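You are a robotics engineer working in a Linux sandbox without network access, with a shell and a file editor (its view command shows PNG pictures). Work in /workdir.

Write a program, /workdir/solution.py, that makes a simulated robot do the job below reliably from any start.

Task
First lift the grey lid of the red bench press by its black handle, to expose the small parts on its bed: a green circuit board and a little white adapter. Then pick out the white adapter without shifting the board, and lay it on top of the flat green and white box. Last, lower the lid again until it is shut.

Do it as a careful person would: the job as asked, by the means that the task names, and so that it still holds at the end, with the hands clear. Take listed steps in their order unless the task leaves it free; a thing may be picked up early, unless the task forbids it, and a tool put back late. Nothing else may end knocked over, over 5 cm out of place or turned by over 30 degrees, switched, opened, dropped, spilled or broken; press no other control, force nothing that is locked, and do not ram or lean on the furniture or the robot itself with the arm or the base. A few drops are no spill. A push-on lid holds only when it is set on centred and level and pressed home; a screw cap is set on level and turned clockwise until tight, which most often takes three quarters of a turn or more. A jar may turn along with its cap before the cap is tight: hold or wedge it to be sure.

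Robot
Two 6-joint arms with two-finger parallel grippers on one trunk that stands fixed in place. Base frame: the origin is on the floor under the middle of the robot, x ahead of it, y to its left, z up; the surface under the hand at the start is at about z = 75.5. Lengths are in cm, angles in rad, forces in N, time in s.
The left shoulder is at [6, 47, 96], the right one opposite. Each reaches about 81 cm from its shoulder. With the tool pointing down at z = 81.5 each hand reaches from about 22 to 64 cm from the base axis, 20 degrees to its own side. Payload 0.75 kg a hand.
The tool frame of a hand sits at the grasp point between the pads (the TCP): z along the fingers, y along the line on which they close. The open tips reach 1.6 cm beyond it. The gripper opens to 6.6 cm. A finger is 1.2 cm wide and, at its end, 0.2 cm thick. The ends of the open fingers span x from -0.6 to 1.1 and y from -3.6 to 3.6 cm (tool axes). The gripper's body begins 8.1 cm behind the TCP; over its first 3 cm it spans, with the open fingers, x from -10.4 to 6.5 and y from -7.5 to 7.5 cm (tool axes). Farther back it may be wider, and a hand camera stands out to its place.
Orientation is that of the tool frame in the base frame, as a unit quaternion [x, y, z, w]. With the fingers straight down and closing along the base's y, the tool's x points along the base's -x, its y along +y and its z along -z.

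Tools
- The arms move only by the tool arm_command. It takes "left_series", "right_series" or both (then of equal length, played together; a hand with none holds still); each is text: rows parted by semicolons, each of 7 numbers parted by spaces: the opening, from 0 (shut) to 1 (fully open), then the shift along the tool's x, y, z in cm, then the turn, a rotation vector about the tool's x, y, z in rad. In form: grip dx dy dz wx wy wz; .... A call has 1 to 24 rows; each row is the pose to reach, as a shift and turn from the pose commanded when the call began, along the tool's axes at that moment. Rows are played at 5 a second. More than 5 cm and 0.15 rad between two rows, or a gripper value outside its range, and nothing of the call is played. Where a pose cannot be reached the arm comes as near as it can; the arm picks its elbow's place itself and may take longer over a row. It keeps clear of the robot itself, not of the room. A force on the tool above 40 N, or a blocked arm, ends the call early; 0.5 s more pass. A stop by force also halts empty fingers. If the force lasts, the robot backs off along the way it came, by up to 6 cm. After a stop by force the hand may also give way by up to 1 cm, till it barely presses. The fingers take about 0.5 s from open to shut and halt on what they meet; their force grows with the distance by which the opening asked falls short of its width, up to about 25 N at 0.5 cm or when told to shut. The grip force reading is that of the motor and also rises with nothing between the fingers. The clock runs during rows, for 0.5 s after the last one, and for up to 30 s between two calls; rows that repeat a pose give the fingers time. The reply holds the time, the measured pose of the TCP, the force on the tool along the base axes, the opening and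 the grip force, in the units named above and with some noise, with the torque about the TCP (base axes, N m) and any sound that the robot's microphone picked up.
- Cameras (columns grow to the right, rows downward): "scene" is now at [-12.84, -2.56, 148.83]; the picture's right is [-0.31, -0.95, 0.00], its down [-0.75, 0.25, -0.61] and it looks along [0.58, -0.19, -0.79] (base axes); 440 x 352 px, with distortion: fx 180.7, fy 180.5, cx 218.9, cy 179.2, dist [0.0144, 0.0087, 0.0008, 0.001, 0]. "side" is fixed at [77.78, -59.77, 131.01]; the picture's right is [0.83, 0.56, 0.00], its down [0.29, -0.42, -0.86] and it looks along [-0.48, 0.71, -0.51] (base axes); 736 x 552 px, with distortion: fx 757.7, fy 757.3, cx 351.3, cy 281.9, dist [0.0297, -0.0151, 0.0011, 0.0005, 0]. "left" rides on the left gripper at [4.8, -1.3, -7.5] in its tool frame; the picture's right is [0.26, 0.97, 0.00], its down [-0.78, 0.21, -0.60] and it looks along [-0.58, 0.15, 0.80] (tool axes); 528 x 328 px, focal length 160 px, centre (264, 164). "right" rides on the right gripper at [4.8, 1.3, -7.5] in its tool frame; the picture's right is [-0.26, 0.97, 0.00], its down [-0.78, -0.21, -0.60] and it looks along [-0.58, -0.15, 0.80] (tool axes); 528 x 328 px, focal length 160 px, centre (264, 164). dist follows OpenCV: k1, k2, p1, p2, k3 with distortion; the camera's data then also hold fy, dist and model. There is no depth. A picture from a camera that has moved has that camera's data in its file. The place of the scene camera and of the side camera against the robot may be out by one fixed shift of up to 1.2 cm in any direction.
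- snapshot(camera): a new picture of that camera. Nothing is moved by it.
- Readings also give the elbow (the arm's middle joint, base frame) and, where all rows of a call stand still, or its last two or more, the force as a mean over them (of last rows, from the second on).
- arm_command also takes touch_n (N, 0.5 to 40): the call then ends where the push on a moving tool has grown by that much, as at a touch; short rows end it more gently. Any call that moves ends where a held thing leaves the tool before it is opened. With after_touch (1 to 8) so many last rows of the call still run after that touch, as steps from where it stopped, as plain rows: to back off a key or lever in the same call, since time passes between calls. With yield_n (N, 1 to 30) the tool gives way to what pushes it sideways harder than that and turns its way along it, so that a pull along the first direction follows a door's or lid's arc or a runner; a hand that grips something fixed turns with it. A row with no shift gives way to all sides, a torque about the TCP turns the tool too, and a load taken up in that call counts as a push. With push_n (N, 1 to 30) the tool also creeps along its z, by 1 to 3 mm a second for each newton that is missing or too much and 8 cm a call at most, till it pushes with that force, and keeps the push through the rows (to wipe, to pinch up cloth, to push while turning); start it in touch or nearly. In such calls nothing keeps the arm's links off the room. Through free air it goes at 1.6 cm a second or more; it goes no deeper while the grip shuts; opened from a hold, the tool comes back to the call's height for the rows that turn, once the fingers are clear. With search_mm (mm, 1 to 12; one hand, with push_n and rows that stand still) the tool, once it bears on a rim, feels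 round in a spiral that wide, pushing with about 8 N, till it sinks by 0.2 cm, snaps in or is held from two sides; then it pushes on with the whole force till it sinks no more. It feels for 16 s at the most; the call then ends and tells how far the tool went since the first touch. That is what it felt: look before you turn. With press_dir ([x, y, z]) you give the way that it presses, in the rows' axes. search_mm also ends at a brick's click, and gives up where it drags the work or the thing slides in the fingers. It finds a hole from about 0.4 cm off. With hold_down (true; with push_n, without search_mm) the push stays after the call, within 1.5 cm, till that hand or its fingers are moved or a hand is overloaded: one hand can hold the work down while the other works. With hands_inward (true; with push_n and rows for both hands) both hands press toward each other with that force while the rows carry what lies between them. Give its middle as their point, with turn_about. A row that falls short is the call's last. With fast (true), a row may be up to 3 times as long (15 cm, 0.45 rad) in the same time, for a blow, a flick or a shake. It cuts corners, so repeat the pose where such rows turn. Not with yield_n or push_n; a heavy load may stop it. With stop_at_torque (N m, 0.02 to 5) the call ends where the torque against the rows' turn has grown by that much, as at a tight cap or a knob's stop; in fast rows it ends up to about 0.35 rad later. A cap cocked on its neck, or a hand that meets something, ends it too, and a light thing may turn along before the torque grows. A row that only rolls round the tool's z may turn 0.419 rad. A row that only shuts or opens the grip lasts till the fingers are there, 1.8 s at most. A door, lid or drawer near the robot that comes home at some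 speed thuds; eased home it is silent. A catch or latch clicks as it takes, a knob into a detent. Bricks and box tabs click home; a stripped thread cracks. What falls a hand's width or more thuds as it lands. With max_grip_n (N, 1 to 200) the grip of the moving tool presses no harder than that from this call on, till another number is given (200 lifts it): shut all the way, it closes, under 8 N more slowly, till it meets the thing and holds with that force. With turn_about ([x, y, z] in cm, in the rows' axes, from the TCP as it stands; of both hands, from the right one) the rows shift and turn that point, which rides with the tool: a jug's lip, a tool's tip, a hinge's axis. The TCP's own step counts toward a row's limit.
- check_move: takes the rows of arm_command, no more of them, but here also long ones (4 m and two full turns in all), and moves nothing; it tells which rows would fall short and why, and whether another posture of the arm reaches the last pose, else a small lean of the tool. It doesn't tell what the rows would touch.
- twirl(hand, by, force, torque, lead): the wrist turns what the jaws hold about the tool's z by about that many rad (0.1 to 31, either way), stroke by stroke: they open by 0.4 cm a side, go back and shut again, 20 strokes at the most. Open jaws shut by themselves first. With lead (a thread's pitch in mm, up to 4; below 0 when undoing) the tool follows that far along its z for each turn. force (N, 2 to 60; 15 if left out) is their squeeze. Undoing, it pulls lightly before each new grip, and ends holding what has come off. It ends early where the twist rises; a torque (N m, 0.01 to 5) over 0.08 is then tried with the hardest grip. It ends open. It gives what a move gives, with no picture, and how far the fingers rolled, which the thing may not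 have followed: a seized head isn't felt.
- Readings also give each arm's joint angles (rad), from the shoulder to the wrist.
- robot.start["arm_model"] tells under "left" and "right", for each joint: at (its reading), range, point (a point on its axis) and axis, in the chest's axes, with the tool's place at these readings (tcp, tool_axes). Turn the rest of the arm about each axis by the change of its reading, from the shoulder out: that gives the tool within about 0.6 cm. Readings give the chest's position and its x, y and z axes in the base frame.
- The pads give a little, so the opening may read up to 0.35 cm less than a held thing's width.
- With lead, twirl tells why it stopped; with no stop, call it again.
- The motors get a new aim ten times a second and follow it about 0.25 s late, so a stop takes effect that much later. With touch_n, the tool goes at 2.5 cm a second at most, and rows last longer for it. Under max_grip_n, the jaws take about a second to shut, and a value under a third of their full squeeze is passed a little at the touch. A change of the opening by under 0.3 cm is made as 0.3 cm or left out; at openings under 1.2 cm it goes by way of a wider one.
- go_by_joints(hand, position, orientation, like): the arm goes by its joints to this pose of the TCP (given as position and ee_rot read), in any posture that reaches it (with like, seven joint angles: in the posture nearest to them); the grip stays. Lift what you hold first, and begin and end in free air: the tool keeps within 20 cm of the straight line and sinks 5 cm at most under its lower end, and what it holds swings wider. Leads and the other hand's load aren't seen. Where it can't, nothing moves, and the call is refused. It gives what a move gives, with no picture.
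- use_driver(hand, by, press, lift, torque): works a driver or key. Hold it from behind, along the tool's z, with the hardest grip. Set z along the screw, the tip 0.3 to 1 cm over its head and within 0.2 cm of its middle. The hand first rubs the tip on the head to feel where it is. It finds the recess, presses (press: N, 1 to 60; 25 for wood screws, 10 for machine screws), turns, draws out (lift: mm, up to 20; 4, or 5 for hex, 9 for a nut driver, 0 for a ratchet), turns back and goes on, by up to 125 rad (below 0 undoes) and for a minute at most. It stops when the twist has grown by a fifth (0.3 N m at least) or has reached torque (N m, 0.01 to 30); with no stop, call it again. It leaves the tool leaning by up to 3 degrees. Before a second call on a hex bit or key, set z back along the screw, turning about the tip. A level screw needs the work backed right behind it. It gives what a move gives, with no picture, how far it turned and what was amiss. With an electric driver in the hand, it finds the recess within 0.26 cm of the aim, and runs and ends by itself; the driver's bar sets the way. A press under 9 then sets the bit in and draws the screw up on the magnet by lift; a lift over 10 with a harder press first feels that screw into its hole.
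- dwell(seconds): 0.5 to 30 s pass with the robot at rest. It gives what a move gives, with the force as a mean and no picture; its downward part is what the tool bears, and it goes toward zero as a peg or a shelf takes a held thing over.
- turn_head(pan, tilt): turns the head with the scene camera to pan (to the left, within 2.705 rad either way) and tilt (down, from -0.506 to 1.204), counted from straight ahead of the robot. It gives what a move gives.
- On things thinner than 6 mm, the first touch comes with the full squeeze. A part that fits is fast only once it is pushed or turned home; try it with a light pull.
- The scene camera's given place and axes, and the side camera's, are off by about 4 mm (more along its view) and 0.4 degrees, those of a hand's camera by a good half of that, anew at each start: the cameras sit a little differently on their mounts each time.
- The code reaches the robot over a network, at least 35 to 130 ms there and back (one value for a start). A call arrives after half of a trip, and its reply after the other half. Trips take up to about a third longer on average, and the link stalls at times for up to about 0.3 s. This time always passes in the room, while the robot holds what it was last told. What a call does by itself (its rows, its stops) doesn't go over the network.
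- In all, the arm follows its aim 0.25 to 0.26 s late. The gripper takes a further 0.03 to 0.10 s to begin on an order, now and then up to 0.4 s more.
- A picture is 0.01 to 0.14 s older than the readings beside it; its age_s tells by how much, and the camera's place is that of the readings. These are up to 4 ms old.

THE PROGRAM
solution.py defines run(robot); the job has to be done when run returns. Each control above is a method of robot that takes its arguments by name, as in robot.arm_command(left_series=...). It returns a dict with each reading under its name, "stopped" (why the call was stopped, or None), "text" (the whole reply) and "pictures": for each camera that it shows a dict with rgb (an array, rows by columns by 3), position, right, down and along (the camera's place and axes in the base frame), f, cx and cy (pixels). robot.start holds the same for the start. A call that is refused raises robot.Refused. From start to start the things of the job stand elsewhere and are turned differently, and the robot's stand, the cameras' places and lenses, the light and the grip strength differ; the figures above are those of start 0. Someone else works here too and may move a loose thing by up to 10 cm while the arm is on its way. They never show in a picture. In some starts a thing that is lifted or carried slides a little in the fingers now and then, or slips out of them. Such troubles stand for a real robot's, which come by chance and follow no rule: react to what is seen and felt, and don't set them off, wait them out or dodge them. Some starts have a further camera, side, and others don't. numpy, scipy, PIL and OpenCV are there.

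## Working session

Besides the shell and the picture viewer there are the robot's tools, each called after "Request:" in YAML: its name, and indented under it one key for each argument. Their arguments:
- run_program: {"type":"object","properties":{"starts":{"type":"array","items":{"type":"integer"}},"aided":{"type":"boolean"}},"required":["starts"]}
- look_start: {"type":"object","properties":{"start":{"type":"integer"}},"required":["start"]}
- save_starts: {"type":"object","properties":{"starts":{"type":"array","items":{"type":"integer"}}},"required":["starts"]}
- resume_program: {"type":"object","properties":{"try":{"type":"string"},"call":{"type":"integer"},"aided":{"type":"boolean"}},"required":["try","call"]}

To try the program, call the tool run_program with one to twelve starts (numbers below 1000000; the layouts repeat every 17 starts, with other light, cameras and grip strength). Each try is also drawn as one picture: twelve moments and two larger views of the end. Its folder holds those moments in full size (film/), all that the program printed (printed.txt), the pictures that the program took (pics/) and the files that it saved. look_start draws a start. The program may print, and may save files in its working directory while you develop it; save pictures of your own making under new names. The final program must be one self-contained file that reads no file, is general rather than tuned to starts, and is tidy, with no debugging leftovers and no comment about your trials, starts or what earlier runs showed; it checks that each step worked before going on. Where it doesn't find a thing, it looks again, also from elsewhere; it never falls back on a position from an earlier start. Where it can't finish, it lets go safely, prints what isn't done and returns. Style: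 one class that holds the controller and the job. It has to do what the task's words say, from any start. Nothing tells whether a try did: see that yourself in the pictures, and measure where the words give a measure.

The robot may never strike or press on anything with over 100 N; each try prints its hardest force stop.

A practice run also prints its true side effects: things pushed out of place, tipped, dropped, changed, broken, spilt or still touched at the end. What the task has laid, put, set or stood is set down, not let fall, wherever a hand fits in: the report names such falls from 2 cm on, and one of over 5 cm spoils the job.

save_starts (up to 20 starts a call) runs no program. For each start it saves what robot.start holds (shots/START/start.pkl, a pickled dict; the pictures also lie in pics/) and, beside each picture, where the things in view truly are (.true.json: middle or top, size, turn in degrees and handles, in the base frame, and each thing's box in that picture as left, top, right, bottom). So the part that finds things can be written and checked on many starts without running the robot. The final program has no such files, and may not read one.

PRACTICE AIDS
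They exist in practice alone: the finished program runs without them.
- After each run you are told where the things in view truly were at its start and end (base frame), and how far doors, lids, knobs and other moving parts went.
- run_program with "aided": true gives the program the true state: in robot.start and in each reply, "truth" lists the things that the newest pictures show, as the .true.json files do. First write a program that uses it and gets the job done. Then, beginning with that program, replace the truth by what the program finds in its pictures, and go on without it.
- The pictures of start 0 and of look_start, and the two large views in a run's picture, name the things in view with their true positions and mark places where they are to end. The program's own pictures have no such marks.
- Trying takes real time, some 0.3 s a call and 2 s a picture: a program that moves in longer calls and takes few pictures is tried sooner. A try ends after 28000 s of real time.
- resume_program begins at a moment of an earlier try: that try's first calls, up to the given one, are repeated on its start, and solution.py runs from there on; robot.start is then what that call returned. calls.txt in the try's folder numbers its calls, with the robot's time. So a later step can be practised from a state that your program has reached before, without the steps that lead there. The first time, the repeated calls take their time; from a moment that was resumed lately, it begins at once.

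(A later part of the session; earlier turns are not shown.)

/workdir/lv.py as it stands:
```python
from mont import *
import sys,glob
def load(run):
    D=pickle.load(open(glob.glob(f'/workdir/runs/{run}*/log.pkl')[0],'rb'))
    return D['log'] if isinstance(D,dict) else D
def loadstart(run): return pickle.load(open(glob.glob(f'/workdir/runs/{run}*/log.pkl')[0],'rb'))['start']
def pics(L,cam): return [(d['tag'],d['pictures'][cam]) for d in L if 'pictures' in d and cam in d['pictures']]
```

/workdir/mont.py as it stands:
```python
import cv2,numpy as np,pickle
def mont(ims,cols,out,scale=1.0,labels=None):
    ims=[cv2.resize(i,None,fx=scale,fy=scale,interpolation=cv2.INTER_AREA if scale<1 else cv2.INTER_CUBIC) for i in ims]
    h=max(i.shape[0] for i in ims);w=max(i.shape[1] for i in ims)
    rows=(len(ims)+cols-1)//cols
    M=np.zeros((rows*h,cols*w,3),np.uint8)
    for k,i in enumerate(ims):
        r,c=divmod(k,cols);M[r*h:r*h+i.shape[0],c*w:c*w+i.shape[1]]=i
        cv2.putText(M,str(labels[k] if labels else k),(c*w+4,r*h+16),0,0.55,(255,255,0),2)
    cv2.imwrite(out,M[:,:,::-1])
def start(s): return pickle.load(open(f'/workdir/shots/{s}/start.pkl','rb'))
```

Request:
run_program:
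  starts: [12]
  aided: true

```text
start 12: the program ran to its end; ended at 69 s after 59 calls; force stops 0; side effects: none; picture: runs/005_start12/film.png
truly, at the start (base frame, cm): press lid middle [48.9, -13.5, 79.2], turned to -0.7 degrees (shut 0.0, open 110.0); battery box middle [26.6, -24.6, 76.4], turned -79.0 degrees; glue tin middle [47.5, 1.5, 76.9], turned -90.0 degrees; steel screw dish middle [47.7, 10.0, 76.8], turned 90.0 degrees; bonding press middle [48.3, -13.5, 77.7], turned -90.0 degrees; green circuit board middle [48.4, -17.5, 77.6], turned 90.0 degrees; blue glue brush middle [45.5, 23.2, 76.3], turned 92.0 degrees; tape roll middle [61.2, 4.5, 77.0], turned 90.0 degrees; spray head middle [70.1, 4.6, 88.4], turned 128.0 degrees; small black battery middle [61.7, 10.0, 76.2], turned 82.0 degrees; spray trigger middle [71.5, 2.8, 95.2], turned to -0.0 degrees (shut 0.0, open 22.0); glass cleaner bottle middle [69.0, 6.0, 85.6], turned 128.0 degrees; wireless charging pad middle [48.0, -30.0, 77.0], turned -90.0 degrees; steel tweezers middle [47.3, 36.0, 76.3], turned 86.0 degrees; tweezer arm middle [47.6, 34.9, 76.3], turned to -0.0 degrees (shut 0.0, open 4.0); battery tester middle [47.0, -45.0, 78.2], turned -90.0 degrees
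truly, at the end (base frame, cm): press lid middle [55.4, -13.5, 83.7], turned to 110.0 degrees (shut 0.0, open 110.0); white usb adapter middle [48.1, -9.5, 77.8], turned 90.0 degrees; battery box middle [26.6, -24.6, 76.4], turned -79.0 degrees; bonding press middle [48.3, -13.5, 77.7], turned -90.0 degrees; green circuit board middle [48.4, -17.5, 77.6], turned 90.0 degrees; glue tin middle [47.5, 1.5, 76.9], turned -90.0 degrees; steel screw dish middle [47.7, 10.0, 76.8], turned 90.0 degrees; wireless charging pad middle [48.0, -30.0, 77.0], turned -90.0 degrees; tape roll middle [61.2, 4.5, 77.0], turned 90.0 degrees; small black battery middle [61.7, 10.0, 76.2], turned 82.0 degrees; glass cleaner bottle middle [69.0, 6.0, 85.6], turned 128.0 degrees; flat brown carton middle [75.9, -9.9, 75.7], turned 90.0 degrees; spray trigger middle [71.5, 2.8, 95.2], turned to -0.0 degrees (shut 0.0, open 22.0); spray head middle [70.1, 4.6, 88.4], turned 128.0 degrees; blue glue brush middle [45.5, 23.2, 76.3], turned 92.0 degrees; yellow screen guard pack middle [74.7, 6.8, 76.1], turned 88.0 degrees
truly, parts that move: press lid turns from 0 (shut) to 110 (open) degrees: -0.7 at the start, -1 to 110 on the way, 110 at the end; spray trigger turns from 0 (shut) to 22 (open) degrees: -0 at the start, -0 to -0 on the way, -0 at the end; tweezer arm turns from 0 (shut) to 4 (open) degrees: -0 at the start, -0 to -0 on the way, -0 at the end; test button slides from 0 (shut) to 2 (open) mm: -0 at the start, -0 to -0 on the way, -0 at the end
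True
first ok 0.79 406 [ 0.51 -0.25 -0.17] [ 0.18  1.66 -0.26] lid -0.7 -0.7 gap 6.6
pre9 ok 0.82 408 [-0.09 -0.01  0.07] [-0.14  0.31  0.12] lid -0.7 -0.7 gap 3.2
0.09360638428761335
pre3 ok 0.84 335 [ 0.01 -0.08 -0.05] [-0.07  0.03  0.02] lid -0.6 -0.7 gap 3.2
0.08181639178862925
at ok 0.83 242 [ 0.    0.01 -0.04] [ 0.06  0.02 -0.03] lid -0.6 -0.7 gap 3.2
shut ok 0.8 208 [ 0.01 -0.01 -0.02] [ 0.02  0.08 -0.01] lid -0.6 -1.0 gap 0.96
  miss [ 0.8  -0.26  0.44] [-23.9, -12.0, 0.6]
held 40 ok 0.73 181 [ 0.13 -0.04  0.07] [-0.07 -0.3  -0.16] lid 35.9 34.3 gap 0.96
  miss [ 0.54 -0.36  0.32] [-24.0, -11.9, -1.5]
held 80 ok 0.74 159 [ 0.04 -0.04 -0.  ] [ 0.04 -0.19 -0.14] lid 76.8 76.3 gap 0.73
  free FAIL 0.74 159 [0. 0. 0.] [0. 0. 0.] lid 76.8 70.8 gap 2.29
  miss [ 0.51 -0.37  0.36] [-27.3, -13.4, 0.0]
held 90 ok 0.6 166 [ 0.03 -0.02 -0.  ] [ 0.08 -0.08 -0.06] lid 87.1 85.9 gap 0.7
  free FAIL 0.6 166 [0. 0. 0.] [-0. -0. -0.] lid 87.1 82.4 gap 2.24
  miss [ 0.29 -0.06  0.4 ] [-27.5, -15.8, 0.1]
held 96 ok 0.55 169 [ 0.01 -0.01  0.  ] [ 0.02 -0.02 -0.06] lid 94.8 93.4 gap 0.7
  free ok 0.65 185 [ 0.01 -0.01 -0.  ] [ 0.01  0.01 -0.01] lid 93.4 91.9 gap 2.16
  miss [0.21 0.01 0.4 ] [-28.5, -15.0, -0.3]
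held 102 FAIL 0.52 183 [0. 0. 0.] [0. 0. 0.] lid 102.0 99.8 gap 0.7
  free ok 0.63 190 [ 0.04 -0.01 -0.01] [-0.03 -0.09 -0.01] lid 98.2 96.6 gap 2.16
  miss [0.3  0.   0.17] [-32.7, -17.7, 1.1]
held 108 ok 0.59 164 [ 0.01  0.02 -0.02] [ 0.09 -0.04 -0.07] lid 106.3 104.7 gap 0.7
  free ok 0.55 167 [ 0.01 -0.01 -0.  ] [-0.01 -0.03 -0.01] lid 103.4 101.8 gap 2.16
out ok 0.67 320 [-0.05  0.05 -0.01] [ 0.24  0.05 -0.04] lid 110.7 110.0 gap 2.21
sag 0.031048759172343596
view FAIL 0.48 532 [0. 0. 0.] [-0. -0. -0.] lid 110.7 110.0 gap 6.55
view ok 0.58 435 [-0.07  0.1   0.07] [-0.32 -0.01 -0.37] lid 110.8 110.0 gap 6.55
view ok 0.62 462 [-0.14 -0.04 -0.03] [-0.16  0.13 -0.08] lid 110.9 110.0 gap 6.55
view ok 0.58 679 [-0.04 -0.01  0.  ] [-0.13 -0.12 -0.03] lid 111.2 110.0 gap 6.55
view FAIL 0.54 523 [0. 0. 0.] [-0. -0. -0.] lid 111.2 110.0 gap 6.55
sag 0.03440820519505087
```

```bash
cd /workdir; python3 -c "
from lv import *
L=load('005')
keys=set()
for d in L: keys|=set(d)
print([k for k in keys if not k.startswith(('left','right'))])
P=pics(L,'right')
sel=[3,4,7,9,11,13,15,16,17,18,19,20]
mont([P[i][1]['rgb'][:240] for i in sel],3,'v/a.png',1.15,[P[i][0] for i in sel])
mont([p['rgb'] for t,p in pics(L,'side')]+[cv2.resize(pics(L,'scene')[0][1]['rgb'][80:230,140:340],None,fx=3,fy=3,interpolation=cv2.INTER_CUBIC)],3,'v/b.png',0.8)
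"
```

```text
['tag', 'kw', 'heard', 'head pan, tilt', 't', 'taken', 'text', 'stopped', 'pictures', 'chest axes', 'job', 'call', 'truth', 'chest position']
```

View /workdir/v/a.png

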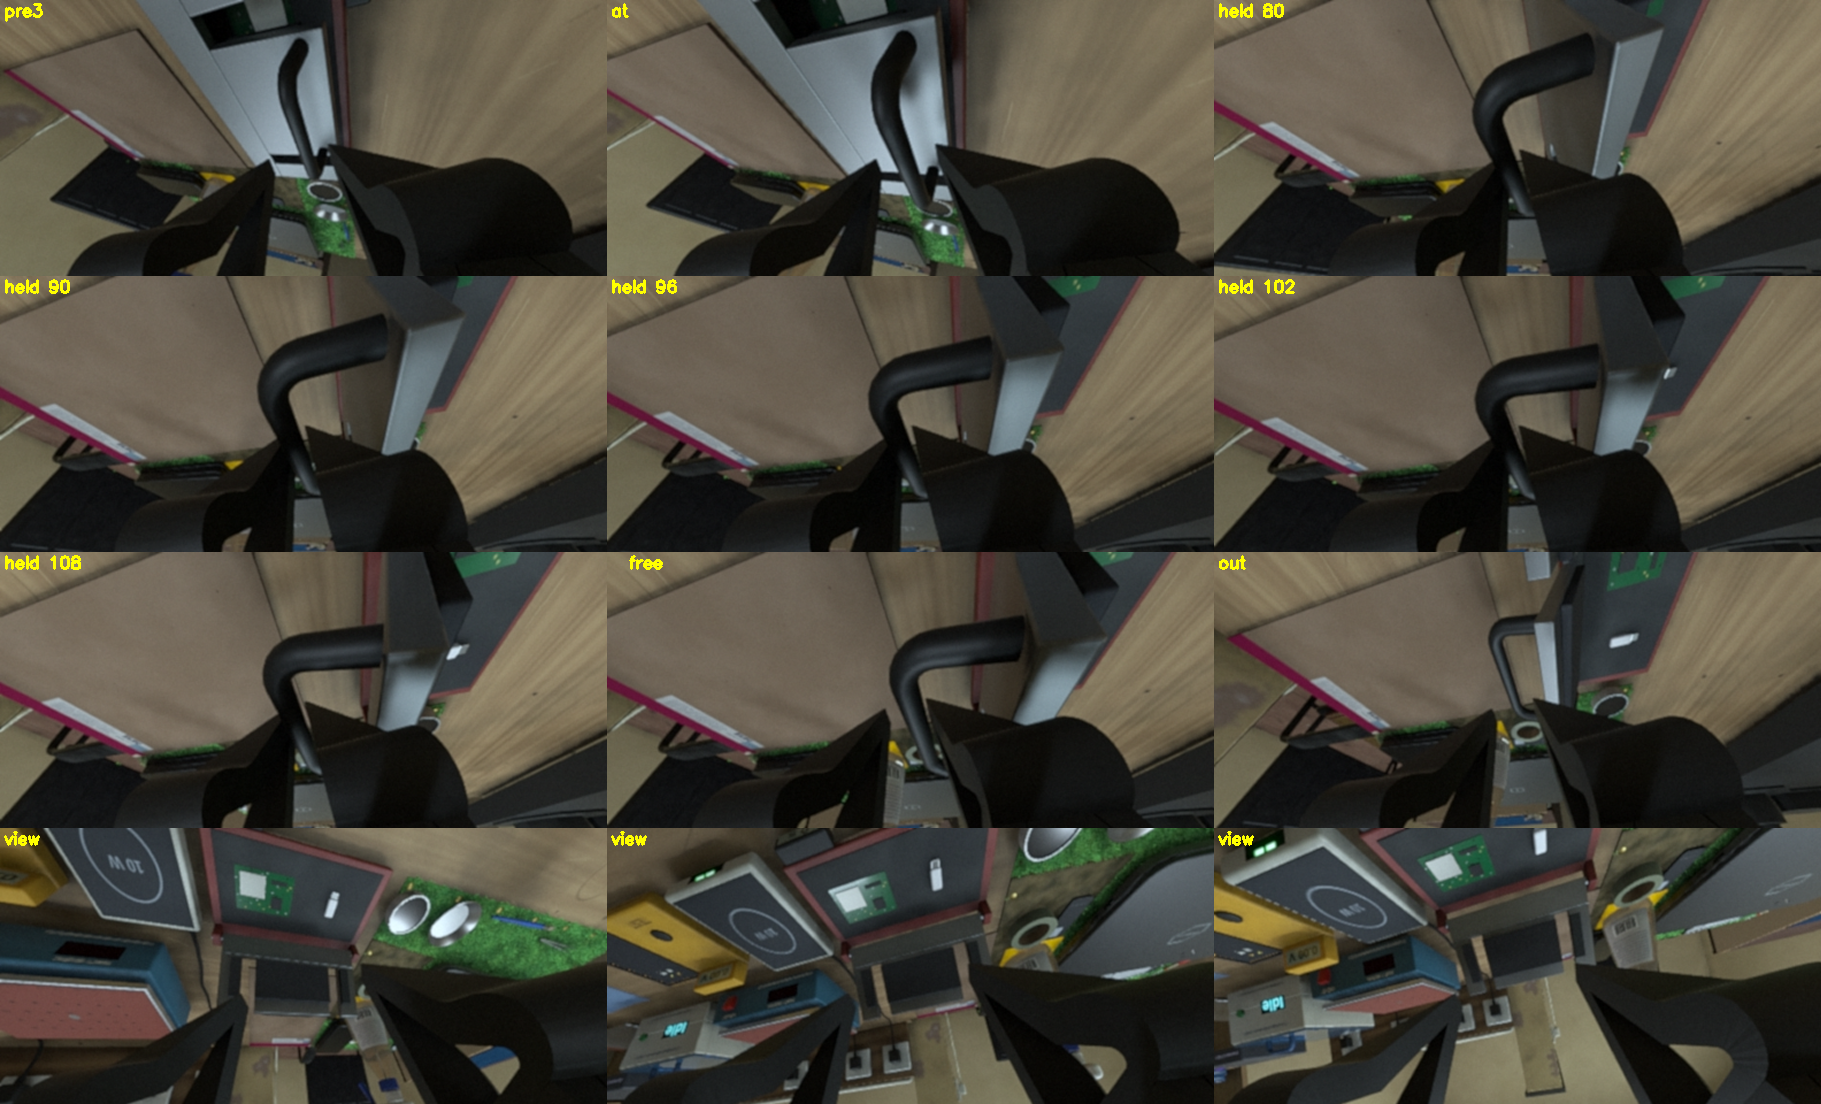

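```bash
cd /workdir
python3 -c "
from lv import *
import numpy as np
L=load('005')
for i,d in enumerate(L):
    if d.get('heard'): print(i+1,d['tag'],d['call'],d['heard'],d['t'])
print([(i+1,d['tag']) for i,d in enumerate(L) if d['call']=='snapshot'])
print([(d['right_joint angles'][3],round(float(np.linalg.norm(d['right_wrist_force'])))) for d in L if 'right_position' in d])
P=pics(L,'right')
mont([P[i][1]['rgb'][:230,100:430] for i in (18,21,22)],3,'v/a.png',1.9)
"
```

```text
12 at arm_command thud 17.7
[(3, ''), (4, 'first'), (6, 'pre9'), (9, 'pre3'), (11, 'at'), (13, 'shut'), (15, 'held 40'), (17, 'held 80'), (20, '  free'), (23, 'held 90'), (26, '  free'), (29, 'held 96'), (32, '  free'), (35, 'held 102'), (38, '  free'), (41, 'held 108'), (44, '  free'), (45, '  free'), (47, 'out'), (49, 'view'), (51, 'view'), (53, 'view'), (55, 'view'), (57, 'view'), (58, 'view'), (59, 'view')]
[(1.41, 1), (1.471, 8), (1.885, 18), (1.841, 15), (1.834, 15), (1.778, 16), (1.773, 10), (1.504, 27), (1.072, 27), (1.068, 7), (1.068, 6), (1.07, 12), (0.927, 30), (0.923, 26), (0.922, 21), (0.915, 8), (0.836, 32), (0.833, 12), (0.833, 10), (0.834, 13), (0.74, 32), (0.735, 10), (0.735, 8), (0.731, 9), (0.618, 37), (0.604, 32), (0.602, 27), (0.609, 10), (1.531, 20), (1.628, 8), (1.888, 17), (1.587, 17), (1.524, 17)]
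```

View /workdir/v/a.png

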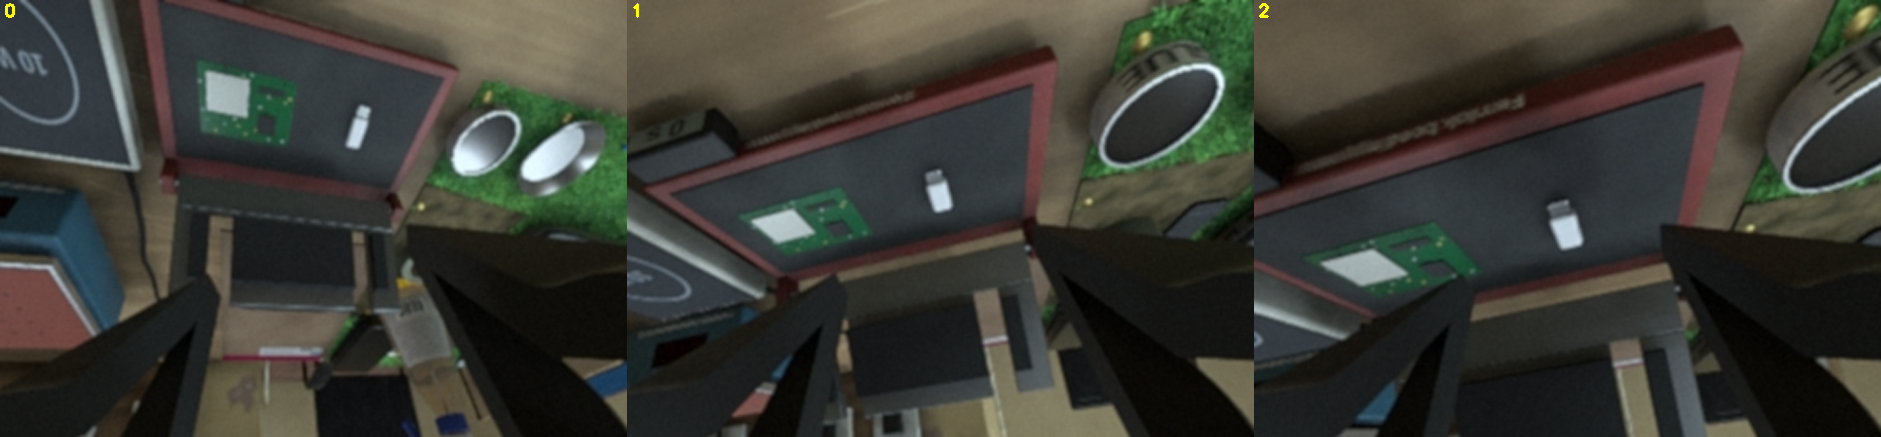

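```bash
cd /workdir; ls; wc -l job.py
```

```text
__pycache__
an1.py
an2.py
an3.py
an4.py
an5.py
an6.py
an7.py
ba.pkl
ba.py
cam.py
dev.py
job.py
lv.py
mont.py
pics
runs
shots
show_truth.py
solution.py
start0
t1.py
v
views.pkl
vis.py
xlib.py
562 job.py
```

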